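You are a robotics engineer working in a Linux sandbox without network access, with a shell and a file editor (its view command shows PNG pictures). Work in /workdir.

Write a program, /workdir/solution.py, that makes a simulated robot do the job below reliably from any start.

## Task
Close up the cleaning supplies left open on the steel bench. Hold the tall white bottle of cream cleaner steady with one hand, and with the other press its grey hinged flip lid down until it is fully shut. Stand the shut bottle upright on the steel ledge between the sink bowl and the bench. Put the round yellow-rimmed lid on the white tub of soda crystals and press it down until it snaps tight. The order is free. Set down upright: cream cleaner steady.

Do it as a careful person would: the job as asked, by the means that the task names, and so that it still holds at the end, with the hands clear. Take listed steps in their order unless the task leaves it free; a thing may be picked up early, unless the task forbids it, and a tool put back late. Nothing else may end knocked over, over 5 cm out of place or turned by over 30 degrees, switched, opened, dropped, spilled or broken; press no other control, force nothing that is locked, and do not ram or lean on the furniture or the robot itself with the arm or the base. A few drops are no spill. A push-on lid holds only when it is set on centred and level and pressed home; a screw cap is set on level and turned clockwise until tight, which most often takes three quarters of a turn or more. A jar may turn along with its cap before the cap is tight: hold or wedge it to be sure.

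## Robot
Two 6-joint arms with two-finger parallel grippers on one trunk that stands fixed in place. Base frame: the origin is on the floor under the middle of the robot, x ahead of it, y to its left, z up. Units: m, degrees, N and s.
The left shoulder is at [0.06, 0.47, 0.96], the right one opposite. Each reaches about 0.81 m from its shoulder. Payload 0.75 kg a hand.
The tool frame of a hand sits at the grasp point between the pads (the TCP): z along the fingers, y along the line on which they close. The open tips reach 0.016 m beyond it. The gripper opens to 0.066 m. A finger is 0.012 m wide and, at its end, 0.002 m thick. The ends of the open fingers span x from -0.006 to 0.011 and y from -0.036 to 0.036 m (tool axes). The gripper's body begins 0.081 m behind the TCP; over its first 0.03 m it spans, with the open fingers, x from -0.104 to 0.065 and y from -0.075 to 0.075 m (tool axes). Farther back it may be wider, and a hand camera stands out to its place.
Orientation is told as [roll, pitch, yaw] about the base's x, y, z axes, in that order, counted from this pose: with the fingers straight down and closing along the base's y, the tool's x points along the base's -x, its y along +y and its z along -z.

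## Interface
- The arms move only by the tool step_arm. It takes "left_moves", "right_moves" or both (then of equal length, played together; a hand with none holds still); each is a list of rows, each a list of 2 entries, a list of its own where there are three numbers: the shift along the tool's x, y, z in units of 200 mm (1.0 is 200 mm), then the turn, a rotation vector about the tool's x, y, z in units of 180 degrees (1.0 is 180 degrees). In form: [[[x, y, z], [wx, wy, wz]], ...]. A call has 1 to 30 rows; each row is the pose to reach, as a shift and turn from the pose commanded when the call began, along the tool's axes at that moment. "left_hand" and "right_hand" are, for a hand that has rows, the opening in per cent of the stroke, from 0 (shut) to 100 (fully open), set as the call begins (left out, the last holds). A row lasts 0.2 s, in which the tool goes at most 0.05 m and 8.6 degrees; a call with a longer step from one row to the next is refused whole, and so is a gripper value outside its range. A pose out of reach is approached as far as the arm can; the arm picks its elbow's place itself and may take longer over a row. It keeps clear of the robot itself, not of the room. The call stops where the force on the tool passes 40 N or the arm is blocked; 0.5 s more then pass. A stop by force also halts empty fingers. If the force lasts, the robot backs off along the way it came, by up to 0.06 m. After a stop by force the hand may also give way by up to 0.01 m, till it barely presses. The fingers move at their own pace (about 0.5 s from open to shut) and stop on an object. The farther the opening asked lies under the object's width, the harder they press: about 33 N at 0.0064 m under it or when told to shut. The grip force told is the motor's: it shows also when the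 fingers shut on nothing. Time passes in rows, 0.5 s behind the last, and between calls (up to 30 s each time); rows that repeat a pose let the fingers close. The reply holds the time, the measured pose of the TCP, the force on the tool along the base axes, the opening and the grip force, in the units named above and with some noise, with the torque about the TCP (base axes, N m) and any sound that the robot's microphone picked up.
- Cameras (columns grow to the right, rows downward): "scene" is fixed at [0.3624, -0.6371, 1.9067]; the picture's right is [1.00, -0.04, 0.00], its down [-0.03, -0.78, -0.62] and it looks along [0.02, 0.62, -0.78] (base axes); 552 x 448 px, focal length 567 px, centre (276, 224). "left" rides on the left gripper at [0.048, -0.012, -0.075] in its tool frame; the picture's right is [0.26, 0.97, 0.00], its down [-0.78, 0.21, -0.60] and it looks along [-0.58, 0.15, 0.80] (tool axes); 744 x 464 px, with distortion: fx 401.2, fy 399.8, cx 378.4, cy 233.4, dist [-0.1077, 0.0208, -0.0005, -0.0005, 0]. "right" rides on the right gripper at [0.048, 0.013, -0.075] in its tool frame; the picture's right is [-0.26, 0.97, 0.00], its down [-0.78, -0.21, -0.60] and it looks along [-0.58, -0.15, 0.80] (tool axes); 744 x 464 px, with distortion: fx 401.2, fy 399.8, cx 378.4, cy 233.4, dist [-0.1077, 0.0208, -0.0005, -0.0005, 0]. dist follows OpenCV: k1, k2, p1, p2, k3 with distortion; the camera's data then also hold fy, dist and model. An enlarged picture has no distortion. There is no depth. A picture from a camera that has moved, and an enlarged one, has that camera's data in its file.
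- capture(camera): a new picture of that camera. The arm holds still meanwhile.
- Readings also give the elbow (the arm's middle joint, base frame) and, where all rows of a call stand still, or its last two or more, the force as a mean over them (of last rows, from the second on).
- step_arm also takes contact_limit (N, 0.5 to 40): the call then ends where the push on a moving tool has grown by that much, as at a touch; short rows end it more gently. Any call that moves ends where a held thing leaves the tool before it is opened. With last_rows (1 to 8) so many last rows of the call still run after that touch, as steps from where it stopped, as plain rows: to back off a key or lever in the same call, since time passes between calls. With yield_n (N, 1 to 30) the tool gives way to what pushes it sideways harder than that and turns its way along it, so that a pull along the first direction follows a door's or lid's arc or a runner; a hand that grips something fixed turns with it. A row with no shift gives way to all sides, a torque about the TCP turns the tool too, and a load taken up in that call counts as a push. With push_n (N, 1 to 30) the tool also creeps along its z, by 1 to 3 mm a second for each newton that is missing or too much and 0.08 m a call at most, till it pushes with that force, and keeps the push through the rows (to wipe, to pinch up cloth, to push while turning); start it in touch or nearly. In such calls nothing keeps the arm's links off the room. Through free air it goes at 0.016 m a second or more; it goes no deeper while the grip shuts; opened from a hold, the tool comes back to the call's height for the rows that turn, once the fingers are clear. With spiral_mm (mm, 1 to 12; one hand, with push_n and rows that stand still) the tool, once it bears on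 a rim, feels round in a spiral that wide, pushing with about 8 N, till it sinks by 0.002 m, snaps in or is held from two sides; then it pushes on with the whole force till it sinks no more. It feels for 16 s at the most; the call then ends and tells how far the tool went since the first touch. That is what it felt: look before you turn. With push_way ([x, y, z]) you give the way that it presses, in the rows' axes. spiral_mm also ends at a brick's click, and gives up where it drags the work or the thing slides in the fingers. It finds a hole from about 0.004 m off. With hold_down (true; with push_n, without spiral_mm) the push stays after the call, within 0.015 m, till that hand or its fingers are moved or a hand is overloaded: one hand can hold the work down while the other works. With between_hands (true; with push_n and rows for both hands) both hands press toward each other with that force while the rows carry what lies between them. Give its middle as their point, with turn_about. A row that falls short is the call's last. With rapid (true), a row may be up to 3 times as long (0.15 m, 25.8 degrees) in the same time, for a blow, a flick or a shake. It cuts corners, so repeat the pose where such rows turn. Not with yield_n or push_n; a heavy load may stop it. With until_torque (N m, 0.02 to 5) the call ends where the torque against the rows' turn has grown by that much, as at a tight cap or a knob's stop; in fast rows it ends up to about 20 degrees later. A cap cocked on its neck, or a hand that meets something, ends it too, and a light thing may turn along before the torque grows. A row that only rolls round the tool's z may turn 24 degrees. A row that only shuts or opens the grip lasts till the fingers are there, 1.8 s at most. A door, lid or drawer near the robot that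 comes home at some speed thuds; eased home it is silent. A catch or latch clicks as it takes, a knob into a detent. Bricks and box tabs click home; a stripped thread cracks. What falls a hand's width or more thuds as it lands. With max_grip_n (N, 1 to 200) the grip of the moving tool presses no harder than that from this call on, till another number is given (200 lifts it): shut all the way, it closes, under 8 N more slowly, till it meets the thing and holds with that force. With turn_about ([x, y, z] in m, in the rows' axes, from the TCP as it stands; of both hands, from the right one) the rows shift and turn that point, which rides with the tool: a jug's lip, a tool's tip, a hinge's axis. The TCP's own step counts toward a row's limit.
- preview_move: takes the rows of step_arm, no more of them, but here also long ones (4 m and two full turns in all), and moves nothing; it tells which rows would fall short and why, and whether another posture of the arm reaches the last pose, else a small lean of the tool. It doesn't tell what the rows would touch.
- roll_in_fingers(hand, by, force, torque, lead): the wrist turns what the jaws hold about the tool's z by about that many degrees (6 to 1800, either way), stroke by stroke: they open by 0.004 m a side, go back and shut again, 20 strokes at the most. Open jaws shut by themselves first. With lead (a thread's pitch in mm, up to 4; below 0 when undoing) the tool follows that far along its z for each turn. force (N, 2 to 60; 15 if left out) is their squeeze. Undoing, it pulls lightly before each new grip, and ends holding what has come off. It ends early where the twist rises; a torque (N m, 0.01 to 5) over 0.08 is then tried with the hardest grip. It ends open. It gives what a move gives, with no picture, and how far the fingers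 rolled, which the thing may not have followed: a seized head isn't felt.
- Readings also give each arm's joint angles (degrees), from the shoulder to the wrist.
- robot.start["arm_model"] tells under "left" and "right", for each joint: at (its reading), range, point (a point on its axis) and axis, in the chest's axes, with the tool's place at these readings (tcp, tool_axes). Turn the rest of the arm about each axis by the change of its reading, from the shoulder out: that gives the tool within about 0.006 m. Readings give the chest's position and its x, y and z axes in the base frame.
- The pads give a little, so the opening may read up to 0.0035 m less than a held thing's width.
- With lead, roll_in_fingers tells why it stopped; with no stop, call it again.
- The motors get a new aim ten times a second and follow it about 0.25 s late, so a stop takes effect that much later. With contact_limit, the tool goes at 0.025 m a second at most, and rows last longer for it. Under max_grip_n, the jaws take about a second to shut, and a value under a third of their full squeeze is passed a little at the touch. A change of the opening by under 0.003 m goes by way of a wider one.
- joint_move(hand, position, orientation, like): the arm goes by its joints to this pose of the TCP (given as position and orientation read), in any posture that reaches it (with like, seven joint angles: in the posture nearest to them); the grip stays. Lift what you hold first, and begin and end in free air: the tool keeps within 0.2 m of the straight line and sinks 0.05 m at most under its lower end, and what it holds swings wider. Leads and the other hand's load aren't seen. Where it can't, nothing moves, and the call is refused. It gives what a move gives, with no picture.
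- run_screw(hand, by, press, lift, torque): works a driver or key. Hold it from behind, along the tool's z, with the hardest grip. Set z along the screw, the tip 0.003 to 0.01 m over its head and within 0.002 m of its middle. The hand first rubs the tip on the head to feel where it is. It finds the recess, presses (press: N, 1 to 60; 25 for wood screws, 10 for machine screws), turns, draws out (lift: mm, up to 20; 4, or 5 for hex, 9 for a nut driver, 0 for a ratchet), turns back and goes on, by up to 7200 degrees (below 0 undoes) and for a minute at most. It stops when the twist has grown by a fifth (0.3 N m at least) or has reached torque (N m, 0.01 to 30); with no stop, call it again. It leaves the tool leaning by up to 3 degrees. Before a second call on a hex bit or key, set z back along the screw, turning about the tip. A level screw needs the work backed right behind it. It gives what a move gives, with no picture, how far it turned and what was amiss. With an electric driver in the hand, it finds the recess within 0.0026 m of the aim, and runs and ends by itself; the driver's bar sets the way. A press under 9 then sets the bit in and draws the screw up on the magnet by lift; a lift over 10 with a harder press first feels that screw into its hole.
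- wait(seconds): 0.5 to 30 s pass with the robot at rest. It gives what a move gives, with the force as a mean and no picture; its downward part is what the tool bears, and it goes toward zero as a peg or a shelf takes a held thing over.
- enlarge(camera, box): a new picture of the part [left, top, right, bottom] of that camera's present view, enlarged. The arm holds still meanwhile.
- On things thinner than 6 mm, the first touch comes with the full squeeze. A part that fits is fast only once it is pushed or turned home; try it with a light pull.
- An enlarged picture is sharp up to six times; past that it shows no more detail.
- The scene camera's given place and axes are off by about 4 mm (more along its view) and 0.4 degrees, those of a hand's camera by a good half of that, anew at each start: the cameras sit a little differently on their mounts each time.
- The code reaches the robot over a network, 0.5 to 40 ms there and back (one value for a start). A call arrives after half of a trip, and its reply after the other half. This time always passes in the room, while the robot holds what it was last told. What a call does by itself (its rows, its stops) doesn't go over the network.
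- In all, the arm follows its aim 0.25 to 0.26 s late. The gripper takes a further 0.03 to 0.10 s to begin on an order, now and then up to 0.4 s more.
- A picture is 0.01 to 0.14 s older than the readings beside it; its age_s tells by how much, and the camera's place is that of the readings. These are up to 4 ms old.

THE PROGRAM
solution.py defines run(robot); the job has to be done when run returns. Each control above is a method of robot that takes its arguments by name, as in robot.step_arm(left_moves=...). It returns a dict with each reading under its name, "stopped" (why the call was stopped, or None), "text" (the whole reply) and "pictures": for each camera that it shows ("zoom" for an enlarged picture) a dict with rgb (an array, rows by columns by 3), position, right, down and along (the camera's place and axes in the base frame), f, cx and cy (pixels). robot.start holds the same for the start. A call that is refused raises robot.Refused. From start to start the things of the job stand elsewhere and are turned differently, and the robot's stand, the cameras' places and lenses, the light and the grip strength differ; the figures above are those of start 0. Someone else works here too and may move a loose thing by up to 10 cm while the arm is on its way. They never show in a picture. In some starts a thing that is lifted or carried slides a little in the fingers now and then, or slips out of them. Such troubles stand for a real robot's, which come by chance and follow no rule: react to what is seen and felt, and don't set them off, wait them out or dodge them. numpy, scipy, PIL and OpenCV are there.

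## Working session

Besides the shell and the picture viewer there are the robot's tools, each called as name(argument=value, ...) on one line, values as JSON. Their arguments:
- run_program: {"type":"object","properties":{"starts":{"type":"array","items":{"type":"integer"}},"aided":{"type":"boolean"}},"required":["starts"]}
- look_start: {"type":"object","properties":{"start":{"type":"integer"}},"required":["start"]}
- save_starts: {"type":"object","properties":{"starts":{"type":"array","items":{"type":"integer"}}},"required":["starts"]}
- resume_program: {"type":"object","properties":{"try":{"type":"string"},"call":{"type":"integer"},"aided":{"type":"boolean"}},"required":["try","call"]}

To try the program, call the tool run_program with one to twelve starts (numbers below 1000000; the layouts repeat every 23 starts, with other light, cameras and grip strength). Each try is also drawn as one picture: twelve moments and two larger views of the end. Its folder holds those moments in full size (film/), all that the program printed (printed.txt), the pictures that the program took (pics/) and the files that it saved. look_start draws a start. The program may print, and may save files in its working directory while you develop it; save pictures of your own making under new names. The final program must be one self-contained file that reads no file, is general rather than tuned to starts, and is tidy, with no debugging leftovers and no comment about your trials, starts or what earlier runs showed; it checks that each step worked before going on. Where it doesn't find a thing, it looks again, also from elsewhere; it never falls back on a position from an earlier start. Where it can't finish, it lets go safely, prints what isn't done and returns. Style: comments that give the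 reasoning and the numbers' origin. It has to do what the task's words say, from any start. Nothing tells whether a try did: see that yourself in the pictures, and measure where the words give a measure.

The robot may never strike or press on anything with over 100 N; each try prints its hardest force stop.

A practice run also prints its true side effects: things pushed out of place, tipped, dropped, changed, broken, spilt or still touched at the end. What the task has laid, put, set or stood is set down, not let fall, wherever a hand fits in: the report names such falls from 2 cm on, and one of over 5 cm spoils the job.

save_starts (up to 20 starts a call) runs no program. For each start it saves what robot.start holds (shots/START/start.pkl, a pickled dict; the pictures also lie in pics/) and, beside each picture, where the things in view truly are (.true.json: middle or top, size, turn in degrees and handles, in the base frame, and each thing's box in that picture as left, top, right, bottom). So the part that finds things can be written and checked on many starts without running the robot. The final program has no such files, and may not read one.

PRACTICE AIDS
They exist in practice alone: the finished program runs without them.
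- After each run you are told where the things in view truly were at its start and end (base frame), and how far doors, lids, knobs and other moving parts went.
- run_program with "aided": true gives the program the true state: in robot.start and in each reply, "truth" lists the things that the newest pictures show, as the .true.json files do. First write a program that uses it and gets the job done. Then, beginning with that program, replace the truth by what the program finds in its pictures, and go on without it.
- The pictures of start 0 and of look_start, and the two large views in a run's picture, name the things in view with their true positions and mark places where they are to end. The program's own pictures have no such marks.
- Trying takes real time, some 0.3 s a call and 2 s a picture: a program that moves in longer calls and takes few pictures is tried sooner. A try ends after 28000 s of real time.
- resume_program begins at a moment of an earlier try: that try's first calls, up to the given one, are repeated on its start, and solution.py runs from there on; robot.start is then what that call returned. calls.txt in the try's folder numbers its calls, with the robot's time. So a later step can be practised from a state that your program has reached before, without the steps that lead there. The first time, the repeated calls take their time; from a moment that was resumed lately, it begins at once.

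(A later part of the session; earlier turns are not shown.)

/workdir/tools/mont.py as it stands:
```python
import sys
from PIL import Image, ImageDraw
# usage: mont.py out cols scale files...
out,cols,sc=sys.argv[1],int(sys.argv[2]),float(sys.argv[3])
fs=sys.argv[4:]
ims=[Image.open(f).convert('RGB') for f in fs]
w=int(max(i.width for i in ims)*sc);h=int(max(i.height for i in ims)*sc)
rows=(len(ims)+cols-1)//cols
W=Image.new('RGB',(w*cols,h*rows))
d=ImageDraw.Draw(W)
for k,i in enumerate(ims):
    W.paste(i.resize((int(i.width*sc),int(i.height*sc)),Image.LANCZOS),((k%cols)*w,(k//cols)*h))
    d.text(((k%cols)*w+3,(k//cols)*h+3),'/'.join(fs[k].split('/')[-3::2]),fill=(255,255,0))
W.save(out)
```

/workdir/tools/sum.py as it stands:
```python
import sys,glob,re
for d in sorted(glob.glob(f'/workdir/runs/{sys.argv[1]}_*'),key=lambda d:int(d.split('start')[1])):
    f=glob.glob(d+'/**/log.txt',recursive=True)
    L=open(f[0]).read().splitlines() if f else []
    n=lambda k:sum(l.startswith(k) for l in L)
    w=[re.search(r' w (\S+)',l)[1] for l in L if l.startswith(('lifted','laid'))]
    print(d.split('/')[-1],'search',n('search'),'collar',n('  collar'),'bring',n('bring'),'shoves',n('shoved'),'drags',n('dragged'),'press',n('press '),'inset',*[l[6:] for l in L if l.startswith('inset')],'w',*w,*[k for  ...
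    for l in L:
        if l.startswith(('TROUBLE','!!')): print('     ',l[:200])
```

run_program(starts=[109,110,111,112,113,114,115,116,117,118,119,120])

```text
start 109: the program ran to its end; ended at 178 s after 131 calls; force stops 0; side effects: none; picture: runs/057_start109/film.png
truly, at the start (base frame, m): cream cleaner bottle middle [0.432, -0.069, 1.036], turned 80.0 degrees; cream cleaner flip lid middle [0.421, -0.075, 1.193], turned to 50.0 degrees (shut 0.0, open 165.0); sink ledge top [0.69, 0.195, 0.88], turned -90.0 degrees; soda crystals tub middle [0.471, -0.201, 0.942], turned 88.0 degrees; lid middle [0.47, -0.33, 0.893], turned -90.0 degrees
truly, at the end (base frame, m): cream cleaner bottle middle [0.681, 0.192, 1.028], turned 111.0 degrees; cream cleaner flip lid middle [0.681, 0.192, 1.177], turned to -0.0 degrees (shut 0.0, open 165.0); soda crystals tub middle [0.472, -0.201, 0.942], turned 88.0 degrees; folding stool middle [0.099, 0.612, 0.518], turned -90.0 degrees
truly, parts that move: cream cleaner flip lid turns from 0 (shut) to 165 (open) degrees: 50 at the start, -0 to 50 on the way, -0 at the end; dish soap dispenser push pad slides from 0 (shut) to 12 (open) mm: -0 at the start, -0 to -0 on the way, -0 at the end; spray trigger turns from 0 (shut) to 20 (open) degrees: -0 at the start, -0 to -0 on the way, -0 at the end; tap spout turns from -55 (shut) to 55 (open) degrees: 0 at the start, 0 to 0 on the way, 0 at the end; glasswasher start button slides from 0 (shut) to 2 (open) mm: -0 at the start, -0 to -0 on the way, -0 at the end; glasswasher program dial turns from 0 (shut) to 240 (open) degrees: 0 at the start, 0 to 0 on the way, 0 at the end
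All done.

start 110: the program ran to its end; ended at 243 s after 141 calls; force stops 0; side effects: none; picture: runs/057_start110/film.png
truly, at the start (base frame, m): cream cleaner bottle middle [0.49, 0.076, 1.036], turned -2.0 degrees; cream cleaner flip lid middle [0.483, 0.086, 1.193], turned to 50.0 degrees (shut 0.0, open 165.0); sink ledge top [0.59, 0.245, 0.88], turned -90.0 degrees; soda crystals tub middle [0.362, -0.144, 0.942], turned 5.0 degrees; lid middle [0.37, -0.28, 0.893], turned -90.0 degrees; teaspoon middle [0.53, -0.585, 0.895], turned -88.0 degrees; dish brush middle [0.578, -0.48, 0.908], turned 86.0 degrees
truly, at the end (base frame, m): cream cleaner bottle middle [0.586, 0.239, 1.028], turned 20.0 degrees; cream cleaner flip lid middle [0.586, 0.239, 1.177], turned to -0.0 degrees (shut 0.0, open 165.0); soda crystals tub middle [0.364, -0.144, 0.942], turned 5.0 degrees; teaspoon middle [0.53, -0.585, 0.895], turned -88.0 degrees; cereal bowl middle [0.585, -0.73, 0.922], turned -90.0 degrees
truly, parts that move: cream cleaner flip lid turns from 0 (shut) to 165 (open) degrees: 50 at the start, -0 to 50 on the way, -0 at the end; dish soap dispenser push pad slides from 0 (shut) to 12 (open) mm: -0 at the start, -0 to -0 on the way, -0 at the end; tap spout turns from -55 (shut) to 55 (open) degrees: 0 at the start, 0 to 0 on the way, 0 at the end; spray trigger turns from 0 (shut) to 20 (open) degrees: -0 at the start, -0 to -0 on the way, -0 at the end; top drawer slides from 0 (shut) to 420 (open) mm: 0 at the start, 0 to 0 on the way, 0 at the end
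All done.

start 111: the program ran to its end; ended at 208 s after 138 calls; force stops 0; side effects: none; picture: runs/057_start111/film.png
truly, at the start (base frame, m): cream cleaner bottle middle [0.513, 0.085, 1.036], turned 54.0 degrees; cream cleaner flip lid middle [0.501, 0.085, 1.193], turned to 50.0 degrees (shut 0.0, open 165.0); sink ledge top [0.64, 0.245, 0.88], turned -90.0 degrees; soda crystals tub middle [0.387, -0.108, 0.942], turned 132.0 degrees; lid middle [0.42, -0.28, 0.893], turned -90.0 degrees; teaspoon middle [0.58, -0.585, 0.895], turned -88.0 degrees; dish brush middle [0.628, -0.48, 0.908], turned 86.0 degrees
truly, at the end (base frame, m): cream cleaner bottle middle [0.636, 0.224, 1.028], turned 78.0 degrees; cream cleaner flip lid middle [0.636, 0.224, 1.177], turned to -0.0 degrees (shut 0.0, open 165.0); soda crystals tub middle [0.391, -0.107, 0.942], turned 132.0 degrees; folding stool middle [0.049, 0.662, 0.518], turned -90.0 degrees
truly, parts that move: cream cleaner flip lid turns from 0 (shut) to 165 (open) degrees: 50 at the start, -0 to 50 on the way, -0 at the end; dish soap dispenser push pad slides from 0 (shut) to 12 (open) mm: -0 at the start, -0 to -0 on the way, -0 at the end; spray trigger turns from 0 (shut) to 20 (open) degrees: -0 at the start, -0 to -0 on the way, -0 at the end; tap lever turns from 0 (shut) to 38 (open) degrees: 0 at the start, 0 to 0 on the way, 0 at the end; tap spout turns from -55 (shut) to 55 (open) degrees: 0 at the start, 0 to 0 on the way, 0 at the end; glasswasher program dial turns from 0 (shut) to 240 (open) degrees: 0 at the start, 0 to 0 on the way, 0 at the end; glasswasher power button slides from 0 (shut) to 2 (open) mm: -0 at the start, -0 to -0 on the way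, -0 at the end
All done.

start 112: the program ran to its end; ended at 193 s after 123 calls; force stops 0; side effects: none; picture: runs/057_start112/film.png
truly, at the start (base frame, m): cream cleaner bottle middle [0.375, -0.027, 1.036], turned -87.0 degrees; cream cleaner flip lid middle [0.384, -0.019, 1.193], turned to 50.0 degrees (shut 0.0, open 165.0); sink ledge top [0.64, 0.295, 0.88], turned -90.0 degrees; soda crystals tub middle [0.48, -0.08, 0.942], turned -87.0 degrees; lid middle [0.42, -0.23, 0.893], turned -90.0 degrees; teaspoon middle [0.58, -0.535, 0.895], turned -88.0 degrees; dish brush middle [0.628, -0.43, 0.908], turned 86.0 degrees
truly, at the end (base frame, m): cream cleaner bottle middle [0.629, 0.278, 1.028], turned -46.0 degrees; cream cleaner flip lid middle [0.629, 0.278, 1.177], turned to -0.0 degrees (shut 0.0, open 165.0); soda crystals tub middle [0.48, -0.08, 0.942], turned -87.0 degrees; teaspoon middle [0.58, -0.535, 0.895], turned -88.0 degrees
truly, parts that move: cream cleaner flip lid turns from 0 (shut) to 165 (open) degrees: 50 at the start, -0 to 50 on the way, -0 at the end; dish soap dispenser push pad slides from 0 (shut) to 12 (open) mm: -0 at the start, -0 to -0 on the way, -0 at the end; spray trigger turns from 0 (shut) to 20 (open) degrees: -0 at the start, -0 to -0 on the way, -0 at the end; tap spout turns from -55 (shut) to 55 (open) degrees: 0 at the start, 0 to 0 on the way, 0 at the end; glasswasher program dial turns from 0 (shut) to 240 (open) degrees: 0 at the start, 0 to 0 on the way, 0 at the end; top drawer slides from 0 (shut) to 420 (open) mm: 0 at the start, 0 to 0 on the way, 0 at the end
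All done.

start 113: the program ran to its end; ended at 183 s after 116 calls; force stops 0; side effects: none; picture: runs/057_start113/film.png
truly, at the start (base frame, m): cream cleaner bottle middle [0.35, -0.001, 1.036], turned -113.0 degrees; cream cleaner flip lid middle [0.362, 0.002, 1.193], turned to 50.0 degrees (shut 0.0, open 165.0); sink ledge top [0.64, 0.195, 0.88], turned -90.0 degrees; soda crystals tub middle [0.422, -0.179, 0.942], turned 169.0 degrees; lid middle [0.42, -0.33, 0.893], turned -90.0 degrees; dish brush middle [0.628, -0.53, 0.908], turned 86.0 degrees; teaspoon middle [0.58, -0.635, 0.895], turned -88.0 degrees
truly, at the end (base frame, m): cream cleaner bottle middle [0.652, 0.182, 1.028], turned -82.0 degrees; cream cleaner flip lid middle [0.652, 0.182, 1.177], turned to -0.0 degrees (shut 0.0, open 165.0); sink ledge top [0.64, 0.195, 0.88], turned -90.0 degrees; soda crystals tub middle [0.423, -0.178, 0.942], turned 169.0 degrees; teaspoon middle [0.58, -0.635, 0.895], turned -88.0 degrees
truly, parts that move: cream cleaner flip lid turns from 0 (shut) to 165 (open) degrees: 50 at the start, -0 to 50 on the way, -0 at the end; dish soap dispenser push pad slides from 0 (shut) to 12 (open) mm: -0 at the start, -0 to -0 on the way, -0 at the end; spray trigger turns from 0 (shut) to 20 (open) degrees: -0 at the start, -0 to -0 on the way, -0 at the end; tap spout turns from -55 (shut) to 55 (open) degrees: 0 at the start, 0 to 0 on the way, 0 at the end; glasswasher program dial turns from 0 (shut) to 240 (open) degrees: 0 at the start, 0 to 0 on the way, 0 at the end
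All done.

start 114: the program ran to its end; ended at 205 s after 134 calls; force stops 0; side effects: none; picture: runs/057_start114/film.png
truly, at the start (base frame, m): cream cleaner bottle middle [0.533, 0.014, 1.036], turned -171.0 degrees; cream cleaner flip lid middle [0.542, 0.006, 1.193], turned to 50.0 degrees (shut 0.0, open 165.0); sink ledge top [0.64, 0.195, 0.88], turned -90.0 degrees; soda crystals tub middle [0.393, -0.126, 0.942], turned 25.0 degrees; lid middle [0.42, -0.33, 0.893], turned -90.0 degrees; dish brush middle [0.628, -0.53, 0.908], turned 86.0 degrees; teaspoon middle [0.58, -0.635, 0.895], turned -88.0 degrees
truly, at the end (base frame, m): cream cleaner bottle middle [0.619, 0.175, 1.028], turned -146.0 degrees; cream cleaner flip lid middle [0.618, 0.175, 1.177], turned to -0.0 degrees (shut 0.0, open 165.0); soda crystals tub middle [0.395, -0.126, 0.942], turned 25.0 degrees; folding stool middle [0.049, 0.612, 0.518], turned -90.0 degrees
truly, parts that move: cream cleaner flip lid turns from 0 (shut) to 165 (open) degrees: 50 at the start, -0 to 50 on the way, -0 at the end; dish soap dispenser push pad slides from 0 (shut) to 12 (open) mm: -0 at the start, -0 to -0 on the way, -0 at the end; spray trigger turns from 0 (shut) to 20 (open) degrees: -0 at the start, -0 to -0 on the way, -0 at the end; tap lever turns from 0 (shut) to 38 (open) degrees: 0 at the start, 0 to 0 on the way, 0 at the end; tap spout turns from -55 (shut) to 55 (open) degrees: 0 at the start, 0 to 0 on the way, 0 at the end
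All done.

start 115: the program ran to its end; ended at 189 s after 122 calls; force stops 0; side effects: none; picture: runs/057_start115/film.png
truly, at the start (base frame, m): cream cleaner bottle middle [0.472, -0.05, 1.036], turned -175.0 degrees; cream cleaner flip lid middle [0.48, -0.059, 1.193], turned to 50.0 degrees (shut 0.0, open 165.0); sink ledge top [0.69, 0.245, 0.88], turned -90.0 degrees; soda crystals tub middle [0.53, -0.15, 0.942], turned -90.0 degrees; lid middle [0.47, -0.28, 0.893], turned -90.0 degrees; teaspoon middle [0.63, -0.585, 0.895], turned -88.0 degrees
truly, at the end (base frame, m): cream cleaner bottle middle [0.68, 0.252, 1.028], turned -134.0 degrees; cream cleaner flip lid middle [0.68, 0.252, 1.177], turned to -0.0 degrees (shut 0.0, open 165.0); sink ledge top [0.69, 0.245, 0.88], turned -90.0 degrees; soda crystals tub middle [0.532, -0.15, 0.942], turned -90.0 degrees; folding stool middle [0.099, 0.662, 0.518], turned -90.0 degrees
truly, parts that move: cream cleaner flip lid turns from 0 (shut) to 165 (open) degrees: 50 at the start, -0 to 50 on the way, -0 at the end; dish soap dispenser push pad slides from 0 (shut) to 12 (open) mm: -0 at the start, -0 to -0 on the way, -0 at the end; spray trigger turns from 0 (shut) to 20 (open) degrees: -0 at the start, -0 to -0 on the way, -0 at the end; tap lever turns from 0 (shut) to 38 (open) degrees: 0 at the start, 0 to 0 on the way, 0 at the end; tap spout turns from -55 (shut) to 55 (open) degrees: 0 at the start, 0 to 0 on the way, 0 at the end; glasswasher start button slides from 0 (shut) to 2 (open) mm: -0 at the start, -0 to -0 on the way, -0 at the end; glasswasher power button slides from 0 (shut) to 2 (open) mm: -0 at the start, -0 to -0 on the way, -0 at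 the end
All done.

start 116: the program ran to its end; ended at 185 s after 117 calls; force stops 0; side effects: none; picture: runs/057_start116/film.png
truly, at the start (base frame, m): cream cleaner bottle middle [0.36, 0.032, 1.036], turned 147.0 degrees; cream cleaner flip lid middle [0.361, 0.02, 1.193], turned to 50.0 degrees (shut 0.0, open 165.0); sink ledge top [0.59, 0.245, 0.88], turned -90.0 degrees; soda crystals tub middle [0.389, -0.103, 0.942], turned 105.0 degrees; lid middle [0.37, -0.28, 0.893], turned -90.0 degrees; dish brush middle [0.578, -0.48, 0.908], turned 86.0 degrees; teaspoon middle [0.53, -0.585, 0.895], turned -88.0 degrees
truly, at the end (base frame, m): cream cleaner bottle middle [0.593, 0.224, 1.028], turned 180.0 degrees; cream cleaner flip lid middle [0.593, 0.224, 1.177], turned to -0.0 degrees (shut 0.0, open 165.0); sink ledge top [0.59, 0.245, 0.88], turned -90.0 degrees; soda crystals tub middle [0.393, -0.102, 0.942], turned 105.0 degrees; teaspoon middle [0.53, -0.585, 0.895], turned -88.0 degrees; cereal bowl middle [0.585, -0.73, 0.922], turned -90.0 degrees
truly, parts that move: cream cleaner flip lid turns from 0 (shut) to 165 (open) degrees: 50 at the start, -0 to 50 on the way, -0 at the end; dish soap dispenser push pad slides from 0 (shut) to 12 (open) mm: -0 at the start, -0 to -0 on the way, -0 at the end; spray trigger turns from 0 (shut) to 20 (open) degrees: -0 at the start, -0 to -0 on the way, -0 at the end; tap spout turns from -55 (shut) to 55 (open) degrees: 0 at the start, 0 to 0 on the way, 0 at the end; top drawer slides from 0 (shut) to 420 (open) mm: 0 at the start, 0 to 0 on the way, 0 at the end
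All done.

start 117: the program ran to its end; ended at 204 s after 140 calls; force stops 0; side effects: none; picture: runs/057_start117/film.png
truly, at the start (base frame, m): cream cleaner bottle middle [0.441, 0.019, 1.036], turned -128.0 degrees; cream cleaner flip lid middle [0.453, 0.019, 1.193], turned to 50.0 degrees (shut 0.0, open 165.0); sink ledge top [0.64, 0.245, 0.88], turned -90.0 degrees; soda crystals tub middle [0.349, -0.135, 0.942], turned 0.0 degrees; lid middle [0.42, -0.28, 0.893], turned -90.0 degrees; teaspoon middle [0.58, -0.585, 0.895], turned -88.0 degrees; dish brush middle [0.628, -0.48, 0.908], turned 86.0 degrees
truly, at the end (base frame, m): cream cleaner bottle middle [0.643, 0.23, 1.028], turned -91.0 degrees; cream cleaner flip lid middle [0.642, 0.229, 1.177], turned to -0.0 degrees (shut 0.0, open 165.0); sink ledge top [0.64, 0.245, 0.88], turned -90.0 degrees; soda crystals tub middle [0.351, -0.135, 0.942], turned 0.0 degrees; teaspoon middle [0.58, -0.585, 0.895], turned -88.0 degrees
truly, parts that move: cream cleaner flip lid turns from 0 (shut) to 165 (open) degrees: 50 at the start, -0 to 50 on the way, -0 at the end; dish soap dispenser push pad slides from 0 (shut) to 12 (open) mm: -0 at the start, -0 to -0 on the way, -0 at the end; tap spout turns from -55 (shut) to 55 (open) degrees: 0 at the start, 0 to 0 on the way, 0 at the end; spray trigger turns from 0 (shut) to 20 (open) degrees: -0 at the start, -0 to -0 on the way, -0 at the end; glasswasher start button slides from 0 (shut) to 2 (open) mm: -0 at the start, -0 to -0 on the way, -0 at the end; glasswasher program dial turns from 0 (shut) to 240 (open) degrees: 0 at the start, 0 to 0 on the way, 0 at the end; top drawer slides from 0 (shut)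 to 420 (open) mm: 0 at the start, 0 to 0 on the way, 0 at the end
close_bottle: the bottle slipped out of the fingers
All done.

start 118: the program ran to its end; ended at 273 s after 163 calls; force stops 0; side effects: none; picture: runs/057_start118/film.png
truly, at the start (base frame, m): cream cleaner bottle middle [0.416, 0.089, 1.036], turned -179.0 degrees; cream cleaner flip lid middle [0.424, 0.079, 1.193], turned to 50.0 degrees (shut 0.0, open 165.0); sink ledge top [0.59, 0.295, 0.88], turned -90.0 degrees; soda crystals tub middle [0.37, -0.062, 0.942], turned -161.0 degrees; teaspoon middle [0.53, -0.535, 0.895], turned -88.0 degrees; lid middle [0.37, -0.23, 0.893], turned -90.0 degrees; dish brush middle [0.578, -0.43, 0.908], turned 86.0 degrees; cereal bowl middle [0.585, -0.68, 0.922], turned -90.0 degrees
truly, at the end (base frame, m): cream cleaner bottle middle [0.586, 0.285, 1.028], turned -145.0 degrees; cream cleaner flip lid middle [0.586, 0.285, 1.177], turned to -0.0 degrees (shut 0.0, open 165.0); soda crystals tub middle [0.375, -0.061, 0.942], turned -162.0 degrees; teaspoon middle [0.53, -0.535, 0.895], turned -88.0 degrees; cereal bowl middle [0.585, -0.68, 0.922], turned -90.0 degrees
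truly, parts that move: cream cleaner flip lid turns from 0 (shut) to 165 (open) degrees: 50 at the start, -0 to 50 on the way, -0 at the end; dish soap dispenser push pad slides from 0 (shut) to 12 (open) mm: -0 at the start, -0 to -0 on the way, -0 at the end; spray trigger turns from 0 (shut) to 20 (open) degrees: -0 at the start, -0 to -0 on the way, -0 at the end; tap spout turns from -55 (shut) to 55 (open) degrees: 0 at the start, 0 to 0 on the way, 0 at the end
close_bottle: the bottle slipped out of the fingers
All done.

start 119: the program ran to its end; ended at 184 s after 116 calls; force stops 0; side effects: none; picture: runs/057_start119/film.png
truly, at the start (base frame, m): cream cleaner bottle middle [0.4, 0.021, 1.036], turned -22.0 degrees; cream cleaner flip lid middle [0.397, 0.033, 1.193], turned to 50.0 degrees (shut 0.0, open 165.0); sink ledge top [0.59, 0.245, 0.88], turned -90.0 degrees; soda crystals tub middle [0.359, -0.134, 0.942], turned -109.0 degrees; lid middle [0.37, -0.28, 0.893], turned -90.0 degrees; teaspoon middle [0.53, -0.585, 0.895], turned -88.0 degrees; dish brush middle [0.578, -0.48, 0.908], turned 86.0 degrees
truly, at the end (base frame, m): cream cleaner bottle middle [0.582, 0.239, 1.028], turned -1.0 degrees; cream cleaner flip lid middle [0.582, 0.238, 1.177], turned to -0.0 degrees (shut 0.0, open 165.0); soda crystals tub middle [0.363, -0.133, 0.942], turned -109.0 degrees; teaspoon middle [0.53, -0.585, 0.895], turned -88.0 degrees; cereal bowl middle [0.585, -0.73, 0.922], turned -90.0 degrees
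truly, parts that move: cream cleaner flip lid turns from 0 (shut) to 165 (open) degrees: 50 at the start, -0 to 50 on the way, -0 at the end; dish soap dispenser push pad slides from 0 (shut) to 12 (open) mm: -0 at the start, -0 to -0 on the way, -0 at the end; tap spout turns from -55 (shut) to 55 (open) degrees: 0 at the start, 0 to 0 on the way, 0 at the end; spray trigger turns from 0 (shut) to 20 (open) degrees: -0 at the start, -0 to -0 on the way, -0 at the end; glasswasher program dial turns from 0 (shut) to 240 (open) degrees: 0 at the start, 0 to 0 on the way, 0 at the end; top drawer slides from 0 (shut) to 420 (open) mm: 0 at the start, 0 to 0 on the way, 0 at the end
All done.

start 120: the program ran to its end; ended at 188 s after 124 calls; force stops 0; side effects: none; picture: runs/057_start120/film.png
truly, at the start (base frame, m): cream cleaner bottle middle [0.396, 0.068, 1.036], turned -71.0 degrees; cream cleaner flip lid middle [0.403, 0.078, 1.193], turned to 50.0 degrees (shut 0.0, open 165.0); sink ledge top [0.69, 0.295, 0.88], turned -90.0 degrees; soda crystals tub middle [0.413, -0.092, 0.942], turned -5.0 degrees; lid middle [0.47, -0.23, 0.893], turned -90.0 degrees; teaspoon middle [0.63, -0.535, 0.895], turned -88.0 degrees
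truly, at the end (base frame, m): cream cleaner bottle middle [0.679, 0.272, 1.028], turned -37.0 degrees; cream cleaner flip lid middle [0.679, 0.271, 1.177], turned to -0.0 degrees (shut 0.0, open 165.0); soda crystals tub middle [0.414, -0.091, 0.942], turned -5.0 degrees
truly, parts that move: cream cleaner flip lid turns from 0 (shut) to 165 (open) degrees: 50 at the start, -0 to 50 on the way, -0 at the end; dish soap dispenser push pad slides from 0 (shut) to 12 (open) mm: -0 at the start, -0 to -0 on the way, -0 at the end; spray trigger turns from 0 (shut) to 20 (open) degrees: -0 at the start, -0 to -0 on the way, -0 at the end; tap spout turns from -55 (shut) to 55 (open) degrees: 0 at the start, 0 to 0 on the way, 0 at the end; glasswasher start button slides from 0 (shut) to 2 (open) mm: -0 at the start, -0 to -0 on the way, -0 at the end; glasswasher program dial turns from 0 (shut) to 240 (open) degrees: 0 at the start, 0 to 0 on the way, 0 at the end
All done.
```

```bash
cd /workdir; python tools/sum.py 057 | cut -c1-140; grep -H "^tub .* None" runs/0{47,48,55,56,57}_*/log.txt | awk '$2>0.6'; grep -H "^tub" runs/056_start102/log.txt; Z=($(ls runs/056_start102/pics/*zoom.png)); python tools/mont.py view/m.png 3 0.8 runs/056_start102/pics/$(ls runs/056_start102/pics | grep scene.png | sed -n 2p) ${Z[0]} ${Z[5]}
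```

```text
057_start109 search 1 collar 9 bring 0 shoves 2 drags 0 press 1 inset 136 21 w 0.0055 0.0055 click snap
057_start110 search 1 collar 17 bring 1 shoves 2 drags 0 press 1 inset 133 17 w 0.0054 0.0055 click snap
057_start111 search 1 collar 14 bring 1 shoves 2 drags 0 press 1 inset 131 20 w 0.0052 0.0053 click snap
057_start112 search 1 collar 10 bring 0 shoves 2 drags 0 press 2 inset 143 21 w 0.0054 0.0054 click snap
057_start113 search 1 collar 9 bring 0 shoves 2 drags 0 press 1 inset 130 20 w 0.0058 0.0058 click snap
057_start114 search 1 collar 14 bring 1 shoves 2 drags 0 press 1 inset 140 16 w 0.0058 0.0058 click snap
057_start115 search 1 collar 10 bring 0 shoves 2 drags 0 press 2 inset 133 22 w 0.0053 0.0053 click snap
057_start116 search 1 collar 9 bring 0 shoves 2 drags 0 press 1 inset 133 21 w 0.0056 0.0056 click snap
057_start117 search 2 collar 13 bring 0 shoves 2 drags 0 press 1 inset 131 20 w 0.0049 0.005 click snap
      !! ['stopped in row 2 (left hand): the held thing left the tool; the commanded pose is now the measured one']
      TROUBLE close_bottle: Trouble('the bottle slipped out of the fingers')
057_start118 search 2 collar 19 bring 1 shoves 2 drags 0 press 1 inset 133 19 w 0.0043 0.0041 click snap
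      !! ['stopped in row 1 (left hand): the held thing left the tool; the commanded pose is now the measured one']
      TROUBLE close_bottle: Trouble('the bottle slipped out of the fingers')
057_start119 search 1 collar 10 bring 0 shoves 2 drags 0 press 1 inset 134 19 w 0.0051 0.0055 click snap
057_start120 search 1 collar 12 bring 0 shoves 2 drags 0 press 2 inset 133 22 w 0.0037 0.0029 click snap
runs/056_start102/log.txt:tub 0.97 None
runs/056_start102/log.txt:tub 0.92 None
runs/056_start102/log.txt:tub 0.97 None
runs/056_start102/log.txt:tub 0.36 None
runs/056_start102/log.txt:tub 0.42 None
runs/056_start102/log.txt:tub 0.93 (array([ 0.4614, -0.1095,  0.9978]), array([-0.008 ,  0.0003,  1.    ]))
runs/056_start102/log.txt:tub 0.76 (array([ 0.4628, -0.1103,  1.0007]), array([-0.0132,  0.0057,  0.9999]))
runs/056_start102/log.txt:tub 0.92 None
runs/056_start102/log.txt:tub 0.35 None
runs/056_start102/log.txt:tub 0.41 None
runs/056_start102/log.txt:tub 0.86 (array([ 0.4616, -0.1102,  0.9989]), array([-0.0107,  0.002 ,  0.9999]))
runs/056_start102/log.txt:tub 0.78 (array([ 0.4624, -0.1103,  0.9998]), array([-0.0115,  0.0028,  0.9999]))
```

View /workdir/view/m.png

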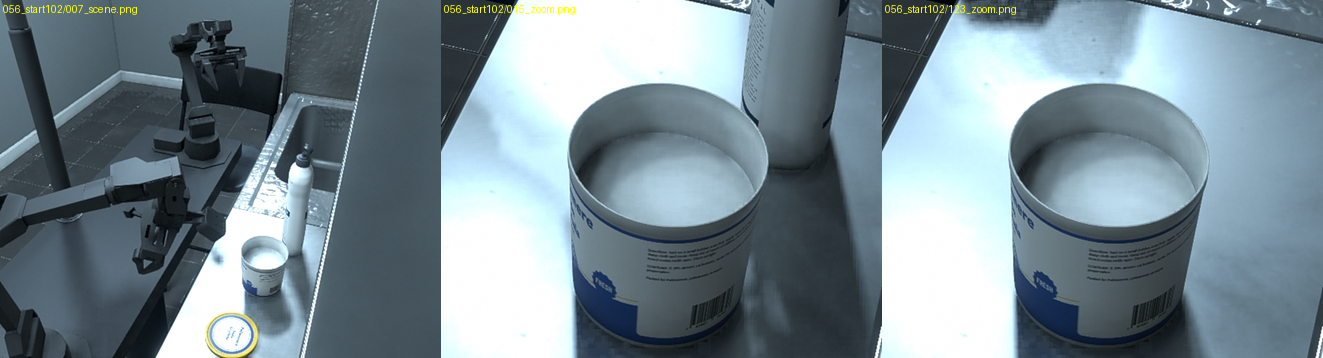

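run_program(starts=[1121,1122,1123,1124,1125,1126,1127,1128,1129,1130,1131,1132])

```text
start 1121: the program ran to its end; ended at 182 s after 116 calls; force stops 0; side effects: none; picture: runs/058_start1121/film.png
truly, at the start (base frame, m): cream cleaner bottle middle [0.432, -0.069, 1.036], turned 80.0 degrees; cream cleaner flip lid middle [0.421, -0.075, 1.193], turned to 50.0 degrees (shut 0.0, open 165.0); sink ledge top [0.69, 0.195, 0.88], turned -90.0 degrees; soda crystals tub middle [0.471, -0.201, 0.942], turned 88.0 degrees; lid middle [0.47, -0.33, 0.893], turned -90.0 degrees
truly, at the end (base frame, m): cream cleaner bottle middle [0.678, 0.185, 1.028], turned 111.0 degrees; cream cleaner flip lid middle [0.678, 0.186, 1.177], turned to -0.0 degrees (shut 0.0, open 165.0); soda crystals tub middle [0.473, -0.201, 0.942], turned 88.0 degrees; folding stool middle [0.099, 0.612, 0.518], turned -90.0 degrees
truly, parts that move: cream cleaner flip lid turns from 0 (shut) to 165 (open) degrees: 50 at the start, -0 to 50 on the way, -0 at the end; dish soap dispenser push pad slides from 0 (shut) to 12 (open) mm: -0 at the start, -0 to -0 on the way, -0 at the end; spray trigger turns from 0 (shut) to 20 (open) degrees: -0 at the start, -0 to -0 on the way, -0 at the end; tap lever turns from 0 (shut) to 38 (open) degrees: 0 at the start, 0 to 0 on the way, 0 at the end; tap spout turns from -55 (shut) to 55 (open) degrees: 0 at the start, 0 to 0 on the way, 0 at the end; glasswasher start button slides from 0 (shut) to 2 (open) mm: -0 at the start, -0 to -0 on the way, -0 at the end; glasswasher program dial turns from 0 (shut) to 240 (open) degrees: 0 at the start, 0 to 0 on the way, 0 at the end
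All done.

start 1122: the program ran to its end; ended at 213 s after 144 calls; force stops 0; side effects: none; picture: runs/058_start1122/film.png
truly, at the start (base frame, m): cream cleaner bottle middle [0.49, 0.076, 1.036], turned -2.0 degrees; cream cleaner flip lid middle [0.483, 0.086, 1.193], turned to 50.0 degrees (shut 0.0, open 165.0); sink ledge top [0.59, 0.245, 0.88], turned -90.0 degrees; soda crystals tub middle [0.362, -0.144, 0.942], turned 5.0 degrees; lid middle [0.37, -0.28, 0.893], turned -90.0 degrees; teaspoon middle [0.53, -0.585, 0.895], turned -88.0 degrees; dish brush middle [0.578, -0.48, 0.908], turned 86.0 degrees
truly, at the end (base frame, m): cream cleaner bottle middle [0.585, 0.237, 1.028], turned 19.0 degrees; cream cleaner flip lid middle [0.585, 0.236, 1.177], turned to -0.0 degrees (shut 0.0, open 165.0); sink ledge top [0.59, 0.245, 0.88], turned -90.0 degrees; soda crystals tub middle [0.364, -0.142, 0.942], turned 5.0 degrees; teaspoon middle [0.53, -0.585, 0.895], turned -88.0 degrees; cereal bowl middle [0.585, -0.73, 0.922], turned -90.0 degrees
truly, parts that move: cream cleaner flip lid turns from 0 (shut) to 165 (open) degrees: 50 at the start, -0 to 50 on the way, -0 at the end; dish soap dispenser push pad slides from 0 (shut) to 12 (open) mm: -0 at the start, -0 to -0 on the way, -0 at the end; tap spout turns from -55 (shut) to 55 (open) degrees: 0 at the start, 0 to 0 on the way, 0 at the end; spray trigger turns from 0 (shut) to 20 (open) degrees: -0 at the start, -0 to -0 on the way, -0 at the end; top drawer slides from 0 (shut) to 420 (open) mm: 0 at the start, 0 to 0 on the way, 0 at the end
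All done.

start 1123: the program ran to its end; ended at 216 s after 144 calls; force stops 0; side effects: none; picture: runs/058_start1123/film.png
truly, at the start (base frame, m): cream cleaner bottle middle [0.513, 0.085, 1.036], turned 54.0 degrees; cream cleaner flip lid middle [0.501, 0.085, 1.193], turned to 50.0 degrees (shut 0.0, open 165.0); sink ledge top [0.64, 0.245, 0.88], turned -90.0 degrees; soda crystals tub middle [0.387, -0.108, 0.942], turned 132.0 degrees; lid middle [0.42, -0.28, 0.893], turned -90.0 degrees; teaspoon middle [0.58, -0.585, 0.895], turned -88.0 degrees; dish brush middle [0.628, -0.48, 0.908], turned 86.0 degrees
truly, at the end (base frame, m): cream cleaner bottle middle [0.635, 0.231, 1.028], turned 64.0 degrees; cream cleaner flip lid middle [0.636, 0.231, 1.177], turned to -0.0 degrees (shut 0.0, open 165.0); soda crystals tub middle [0.39, -0.107, 0.942], turned 132.0 degrees; teaspoon middle [0.58, -0.585, 0.895], turned -88.0 degrees
truly, parts that move: cream cleaner flip lid turns from 0 (shut) to 165 (open) degrees: 50 at the start, -0 to 50 on the way, -0 at the end; dish soap dispenser push pad slides from 0 (shut) to 12 (open) mm: -0 at the start, -0 to -0 on the way, -0 at the end; tap lever turns from 0 (shut) to 38 (open) degrees: 0 at the start, 0 to 0 on the way, 0 at the end; tap spout turns from -55 (shut) to 55 (open) degrees: 0 at the start, 0 to 0 on the way, 0 at the end; spray trigger turns from 0 (shut) to 20 (open) degrees: -0 at the start, -0 to -0 on the way, -0 at the end; glasswasher program dial turns from 0 (shut) to 240 (open) degrees: 0 at the start, 0 to 0 on the way, 0 at the end; top drawer slides from 0 (shut) to 420 (open) mm: 0 at the start, 0 to 0 on the way, 0 at the end; glasswasher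 power button slides from 0 (shut) to 2 (open) mm: -0 at the start, -0 to -0 on the way, -0 at the end
All done.

start 1124: the program ran to its end; ended at 182 s after 123 calls; force stops 0; side effects: none; picture: runs/058_start1124/film.png
truly, at the start (base frame, m): cream cleaner bottle middle [0.375, -0.027, 1.036], turned -87.0 degrees; cream cleaner flip lid middle [0.384, -0.019, 1.193], turned to 50.0 degrees (shut 0.0, open 165.0); sink ledge top [0.64, 0.295, 0.88], turned -90.0 degrees; soda crystals tub middle [0.48, -0.08, 0.942], turned -87.0 degrees; lid middle [0.42, -0.23, 0.893], turned -90.0 degrees; teaspoon middle [0.58, -0.535, 0.895], turned -88.0 degrees; dish brush middle [0.628, -0.43, 0.908], turned 86.0 degrees
truly, at the end (base frame, m): cream cleaner bottle middle [0.646, 0.274, 1.028], turned -42.0 degrees; cream cleaner flip lid middle [0.646, 0.274, 1.177], turned to -0.0 degrees (shut 0.0, open 165.0); soda crystals tub middle [0.481, -0.08, 0.942], turned -87.0 degrees; teaspoon middle [0.58, -0.535, 0.895], turned -88.0 degrees; folding stool middle [0.049, 0.712, 0.518], turned -90.0 degrees
truly, parts that move: cream cleaner flip lid turns from 0 (shut) to 165 (open) degrees: 50 at the start, -0 to 50 on the way, -0 at the end; dish soap dispenser push pad slides from 0 (shut) to 12 (open) mm: -0 at the start, -0 to -0 on the way, -0 at the end; spray trigger turns from 0 (shut) to 20 (open) degrees: -0 at the start, -0 to -0 on the way, -0 at the end; tap lever turns from 0 (shut) to 38 (open) degrees: 0 at the start, 0 to 0 on the way, 0 at the end; tap spout turns from -55 (shut) to 55 (open) degrees: 0 at the start, 0 to 0 on the way, 0 at the end; glasswasher program dial turns from 0 (shut) to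 240 (open) degrees: 0 at the start, 0 to 0 on the way, 0 at the end
All done.

start 1125: the program ran to its end; ended at 173 s after 117 calls; force stops 0; side effects: none; picture: runs/058_start1125/film.png
truly, at the start (base frame, m): cream cleaner bottle middle [0.35, -0.001, 1.036], turned -113.0 degrees; cream cleaner flip lid middle [0.362, 0.002, 1.193], turned to 50.0 degrees (shut 0.0, open 165.0); sink ledge top [0.64, 0.195, 0.88], turned -90.0 degrees; soda crystals tub middle [0.422, -0.179, 0.942], turned 169.0 degrees; lid middle [0.42, -0.33, 0.893], turned -90.0 degrees; dish brush middle [0.628, -0.53, 0.908], turned 86.0 degrees; teaspoon middle [0.58, -0.635, 0.895], turned -88.0 degrees
truly, at the end (base frame, m): cream cleaner bottle middle [0.655, 0.183, 1.028], turned -82.0 degrees; cream cleaner flip lid middle [0.654, 0.183, 1.177], turned to -0.0 degrees (shut 0.0, open 165.0); sink ledge top [0.64, 0.195, 0.88], turned -90.0 degrees; soda crystals tub middle [0.424, -0.179, 0.942], turned 168.0 degrees; teaspoon middle [0.58, -0.635, 0.895], turned -88.0 degrees
truly, parts that move: cream cleaner flip lid turns from 0 (shut) to 165 (open) degrees: 50 at the start, -0 to 50 on the way, -0 at the end; spray trigger turns from 0 (shut) to 20 (open) degrees: -0 at the start, -0 to -0 on the way, -0 at the end; tap lever turns from 0 (shut) to 38 (open) degrees: 0 at the start, 0 to 0 on the way, 0 at the end; tap spout turns from -55 (shut) to 55 (open) degrees: 0 at the start, 0 to 0 on the way, 0 at the end; dish soap dispenser push pad slides from 0 (shut) to 12 (open) mm: -0 at the start, -0 to -0 on the way, -0 at the end
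All done.

start 1126: the program ran to its end; ended at 332 s after 219 calls; force stops 12, the hardest at 40 N; side effects: none; picture: runs/058_start1126/film.png
truly, at the start (base frame, m): cream cleaner bottle middle [0.533, 0.014, 1.036], turned -171.0 degrees; cream cleaner flip lid middle [0.542, 0.006, 1.193], turned to 50.0 degrees (shut 0.0, open 165.0); sink ledge top [0.64, 0.195, 0.88], turned -90.0 degrees; soda crystals tub middle [0.393, -0.126, 0.942], turned 25.0 degrees; lid middle [0.42, -0.33, 0.893], turned -90.0 degrees; dish brush middle [0.628, -0.53, 0.908], turned 86.0 degrees; teaspoon middle [0.58, -0.635, 0.895], turned -88.0 degrees
truly, at the end (base frame, m): cream cleaner bottle middle [0.635, 0.186, 1.028], turned -140.0 degrees; cream cleaner flip lid middle [0.634, 0.186, 1.177], turned to -0.0 degrees (shut 0.0, open 165.0); sink ledge top [0.64, 0.195, 0.88], turned -90.0 degrees; soda crystals tub middle [0.398, -0.126, 0.942], turned 26.0 degrees; teaspoon middle [0.58, -0.635, 0.895], turned -88.0 degrees
truly, parts that move: cream cleaner flip lid turns from 0 (shut) to 165 (open) degrees: 50 at the start, -0 to 50 on the way, -0 at the end; dish soap dispenser push pad slides from 0 (shut) to 12 (open) mm: -0 at the start, -0 to -0 on the way, -0 at the end; spray trigger turns from 0 (shut) to 20 (open) degrees: -0 at the start, -0 to -0 on the way, -0 at the end; tap spout turns from -55 (shut) to 55 (open) degrees: 0 at the start, 0 to 0 on the way, 0 at the end
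close_bottle: the bottle met something: stopped in row 3 (left hand): the force on the tool passed its limit at 40 N (the readings are from after the stop); the commanded pose is now the measured one
close_bottle: the bottle met something: stopped in row 5 (left hand): the force on the tool passed its limit at 40 N (the readings are from after the stop); the commanded pose is now the measured one
All done.

start 1127: the program ran to its end; ended at 191 s after 121 calls; force stops 0; side effects: none; picture: runs/058_start1127/film.png
truly, at the start (base frame, m): cream cleaner bottle middle [0.472, -0.05, 1.036], turned -175.0 degrees; cream cleaner flip lid middle [0.48, -0.059, 1.193], turned to 50.0 degrees (shut 0.0, open 165.0); sink ledge top [0.69, 0.245, 0.88], turned -90.0 degrees; soda crystals tub middle [0.53, -0.15, 0.942], turned -90.0 degrees; lid middle [0.47, -0.28, 0.893], turned -90.0 degrees; teaspoon middle [0.63, -0.585, 0.895], turned -88.0 degrees
truly, at the end (base frame, m): cream cleaner bottle middle [0.685, 0.245, 1.028], turned -143.0 degrees; cream cleaner flip lid middle [0.685, 0.245, 1.177], turned to -0.0 degrees (shut 0.0, open 165.0); sink ledge top [0.69, 0.245, 0.88], turned -90.0 degrees; soda crystals tub middle [0.532, -0.15, 0.942], turned -90.0 degrees; folding stool middle [0.099, 0.662, 0.518], turned -90.0 degrees
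truly, parts that move: cream cleaner flip lid turns from 0 (shut) to 165 (open) degrees: 50 at the start, -0 to 50 on the way, -0 at the end; dish soap dispenser push pad slides from 0 (shut) to 12 (open) mm: -0 at the start, -0 to -0 on the way, -0 at the end; tap lever turns from 0 (shut) to 38 (open) degrees: 0 at the start, 0 to 0 on the way, 0 at the end; tap spout turns from -55 (shut) to 55 (open) degrees: 0 at the start, 0 to 0 on the way, 0 at the end; spray trigger turns from 0 (shut) to 20 (open) degrees: -0 at the start, -0 to -0 on the way, -0 at the end; glasswasher start button slides from 0 (shut) to 2 (open) mm: -0 at the start, -0 to -0 on the way, -0 at the end; top drawer slides from 0 (shut) to 420 (open) mm: 0 at the start, 0 to 0 on the way, 0 at the end; glasswasher power button slides from 0 (shut) to 2 (open) mm: -0 at the start, -0 to -0 on the way, -0 at the end
All done.

start 1128: the program ran to its end; ended at 180 s after 116 calls; force stops 0; side effects: none; picture: runs/058_start1128/film.png
truly, at the start (base frame, m): cream cleaner bottle middle [0.36, 0.032, 1.036], turned 147.0 degrees; cream cleaner flip lid middle [0.361, 0.02, 1.193], turned to 50.0 degrees (shut 0.0, open 165.0); sink ledge top [0.59, 0.245, 0.88], turned -90.0 degrees; soda crystals tub middle [0.389, -0.103, 0.942], turned 105.0 degrees; lid middle [0.37, -0.28, 0.893], turned -90.0 degrees; dish brush middle [0.578, -0.48, 0.908], turned 86.0 degrees; teaspoon middle [0.53, -0.585, 0.895], turned -88.0 degrees
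truly, at the end (base frame, m): cream cleaner bottle middle [0.597, 0.233, 1.028], turned -179.0 degrees; cream cleaner flip lid middle [0.597, 0.234, 1.177], turned to -0.0 degrees (shut 0.0, open 165.0); soda crystals tub middle [0.39, -0.103, 0.942], turned 105.0 degrees; cereal bowl middle [0.585, -0.73, 0.922], turned -90.0 degrees; folding stool middle [-0.001, 0.662, 0.518], turned -90.0 degrees
truly, parts that move: cream cleaner flip lid turns from 0 (shut) to 165 (open) degrees: 50 at the start, -0 to 50 on the way, -0 at the end; dish soap dispenser push pad slides from 0 (shut) to 12 (open) mm: -0 at the start, -0 to -0 on the way, -0 at the end; spray trigger turns from 0 (shut) to 20 (open) degrees: -0 at the start, -0 to -0 on the way, -0 at the end; tap lever turns from 0 (shut) to 38 (open) degrees: 0 at the start, 0 to 0 on the way, 0 at the end; tap spout turns from -55 (shut) to 55 (open) degrees: 0 at the start, 0 to 0 on the way, 0 at the end
All done.

start 1129: the program ran to its end; ended at 177 s after 120 calls; force stops 0; side effects: none; picture: runs/058_start1129/film.png
truly, at the start (base frame, m): cream cleaner bottle middle [0.441, 0.019, 1.036], turned -128.0 degrees; cream cleaner flip lid middle [0.453, 0.019, 1.193], turned to 50.0 degrees (shut 0.0, open 165.0); sink ledge top [0.64, 0.245, 0.88], turned -90.0 degrees; soda crystals tub middle [0.349, -0.135, 0.942], turned 0.0 degrees; lid middle [0.42, -0.28, 0.893], turned -90.0 degrees; teaspoon middle [0.58, -0.585, 0.895], turned -88.0 degrees; dish brush middle [0.628, -0.48, 0.908], turned 86.0 degrees
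truly, at the end (base frame, m): cream cleaner bottle middle [0.643, 0.231, 1.028], turned -90.0 degrees; cream cleaner flip lid middle [0.643, 0.231, 1.177], turned to -0.0 degrees (shut 0.0, open 165.0); soda crystals tub middle [0.349, -0.135, 0.942], turned 0.0 degrees; folding stool middle [0.049, 0.662, 0.518], turned -90.0 degrees
truly, parts that move: cream cleaner flip lid turns from 0 (shut) to 165 (open) degrees: 50 at the start, -0 to 50 on the way, -0 at the end; dish soap dispenser push pad slides from 0 (shut) to 12 (open) mm: -0 at the start, -0 to -0 on the way, -0 at the end; spray trigger turns from 0 (shut) to 20 (open) degrees: -0 at the start, -0 to -0 on the way, -0 at the end; tap lever turns from 0 (shut) to 38 (open) degrees: 0 at the start, 0 to 0 on the way, 0 at the end; tap spout turns from -55 (shut) to 55 (open) degrees: 0 at the start, 0 to 0 on the way, 0 at the end; glasswasher start button slides from 0 (shut) to 2 (open) mm: -0 at the start, -0 to -0 on the way, -0 at the end; glasswasher program dial turns from 0 (shut) to 240 (open) degrees: 0 at the start, 0 to 0 on the way, 0 at the end
All done.

start 1130: the program ran to its end; ended at 214 s after 141 calls; force stops 0; side effects: none; picture: runs/058_start1130/film.png
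truly, at the start (base frame, m): cream cleaner bottle middle [0.416, 0.089, 1.036], turned -179.0 degrees; cream cleaner flip lid middle [0.424, 0.079, 1.193], turned to 50.0 degrees (shut 0.0, open 165.0); soda crystals tub middle [0.37, -0.062, 0.942], turned -161.0 degrees; teaspoon middle [0.53, -0.535, 0.895], turned -88.0 degrees; lid middle [0.37, -0.23, 0.893], turned -90.0 degrees; dish brush middle [0.578, -0.43, 0.908], turned 86.0 degrees; cereal bowl middle [0.585, -0.68, 0.922], turned -90.0 degrees
truly, at the end (base frame, m): cream cleaner bottle middle [0.585, 0.279, 1.028], turned -151.0 degrees; cream cleaner flip lid middle [0.585, 0.279, 1.177], turned to -0.0 degrees (shut 0.0, open 165.0); sink ledge top [0.59, 0.295, 0.88], turned -90.0 degrees; soda crystals tub middle [0.372, -0.061, 0.942], turned -162.0 degrees; teaspoon middle [0.53, -0.535, 0.895], turned -88.0 degrees; cereal bowl middle [0.585, -0.68, 0.922], turned -90.0 degrees
truly, parts that move: cream cleaner flip lid turns from 0 (shut) to 165 (open) degrees: 50 at the start, -0 to 50 on the way, -0 at the end; dish soap dispenser push pad slides from 0 (shut) to 12 (open) mm: -0 at the start, -0 to -0 on the way, -0 at the end; spray trigger turns from 0 (shut) to 20 (open) degrees: -0 at the start, -0 to -0 on the way, -0 at the end; tap spout turns from -55 (shut) to 55 (open) degrees: 0 at the start, 0 to 0 on the way, 0 at the end; glasswasher program dial turns from 0 (shut) to 240 (open) degrees: 0 at the start, 0 to 0 on the way, 0 at the end
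All done.

start 1131: the program ran to its end; ended at 182 s after 116 calls; force stops 0; side effects: none; picture: runs/058_start1131/film.png
truly, at the start (base frame, m): cream cleaner bottle middle [0.4, 0.021, 1.036], turned -22.0 degrees; cream cleaner flip lid middle [0.397, 0.033, 1.193], turned to 50.0 degrees (shut 0.0, open 165.0); sink ledge top [0.59, 0.245, 0.88], turned -90.0 degrees; soda crystals tub middle [0.359, -0.134, 0.942], turned -109.0 degrees; lid middle [0.37, -0.28, 0.893], turned -90.0 degrees; teaspoon middle [0.53, -0.585, 0.895], turned -88.0 degrees; dish brush middle [0.578, -0.48, 0.908], turned 86.0 degrees
truly, at the end (base frame, m): cream cleaner bottle middle [0.582, 0.245, 1.028], turned 4.0 degrees; cream cleaner flip lid middle [0.582, 0.245, 1.177], turned to -0.0 degrees (shut 0.0, open 165.0); sink ledge top [0.59, 0.245, 0.88], turned -90.0 degrees; soda crystals tub middle [0.36, -0.133, 0.942], turned -109.0 degrees; teaspoon middle [0.53, -0.585, 0.895], turned -88.0 degrees; cereal bowl middle [0.585, -0.73, 0.922], turned -90.0 degrees; folding stool middle [-0.001, 0.662, 0.518], turned -90.0 degrees
truly, parts that move: cream cleaner flip lid turns from 0 (shut) to 165 (open) degrees: 50 at the start, -0 to 50 on the way, -0 at the end; dish soap dispenser push pad slides from 0 (shut) to 12 (open) mm: -0 at the start, -0 to -0 on the way, -0 at the end; spray trigger turns from 0 (shut) to 20 (open) degrees: -0 at the start, -0 to -0 on the way, -0 at the end; tap lever turns from 0 (shut) to 38 (open) degrees: 0 at the start, 0 to 0 on the way, 0 at the end; tap spout turns from -55 (shut) to 55 (open) degrees: 0 at the start, 0 to 0 on the way, 0 at the end; glasswasher program dial turns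 from 0 (shut) to 240 (open) degrees: 0 at the start, 0 to 0 on the way, 0 at the end
All done.

start 1132: the program ran to its end; ended at 183 s after 119 calls; force stops 0; side effects: none; picture: runs/058_start1132/film.png
truly, at the start (base frame, m): cream cleaner bottle middle [0.396, 0.068, 1.036], turned -71.0 degrees; cream cleaner flip lid middle [0.403, 0.078, 1.193], turned to 50.0 degrees (shut 0.0, open 165.0); sink ledge top [0.69, 0.295, 0.88], turned -90.0 degrees; soda crystals tub middle [0.413, -0.092, 0.942], turned -5.0 degrees; lid middle [0.47, -0.23, 0.893], turned -90.0 degrees; teaspoon middle [0.63, -0.535, 0.895], turned -88.0 degrees
truly, at the end (base frame, m): cream cleaner bottle middle [0.684, 0.282, 1.028], turned -37.0 degrees; cream cleaner flip lid middle [0.684, 0.281, 1.177], turned to -0.0 degrees (shut 0.0, open 165.0); soda crystals tub middle [0.415, -0.092, 0.942], turned -5.0 degrees
truly, parts that move: cream cleaner flip lid turns from 0 (shut) to 165 (open) degrees: 50 at the start, -0 to 50 on the way, -0 at the end; dish soap dispenser push pad slides from 0 (shut) to 12 (open) mm: -0 at the start, -0 to -0 on the way, -0 at the end; spray trigger turns from 0 (shut) to 20 (open) degrees: -0 at the start, -0 to -0 on the way, -0 at the end; tap spout turns from -55 (shut) to 55 (open) degrees: 0 at the start, 0 to 0 on the way, 0 at the end; glasswasher start button slides from 0 (shut) to 2 (open) mm: -0 at the start, -0 to -0 on the way, -0 at the end; top drawer slides from 0 (shut) to 420 (open) mm: 0 at the start, 0 to 0 on the way, 0 at the end; glasswasher program dial turns from 0 (shut) to 240 (open) degrees: 0 at the start, 0 to 0 on the way, 0 at the end
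All done.
```

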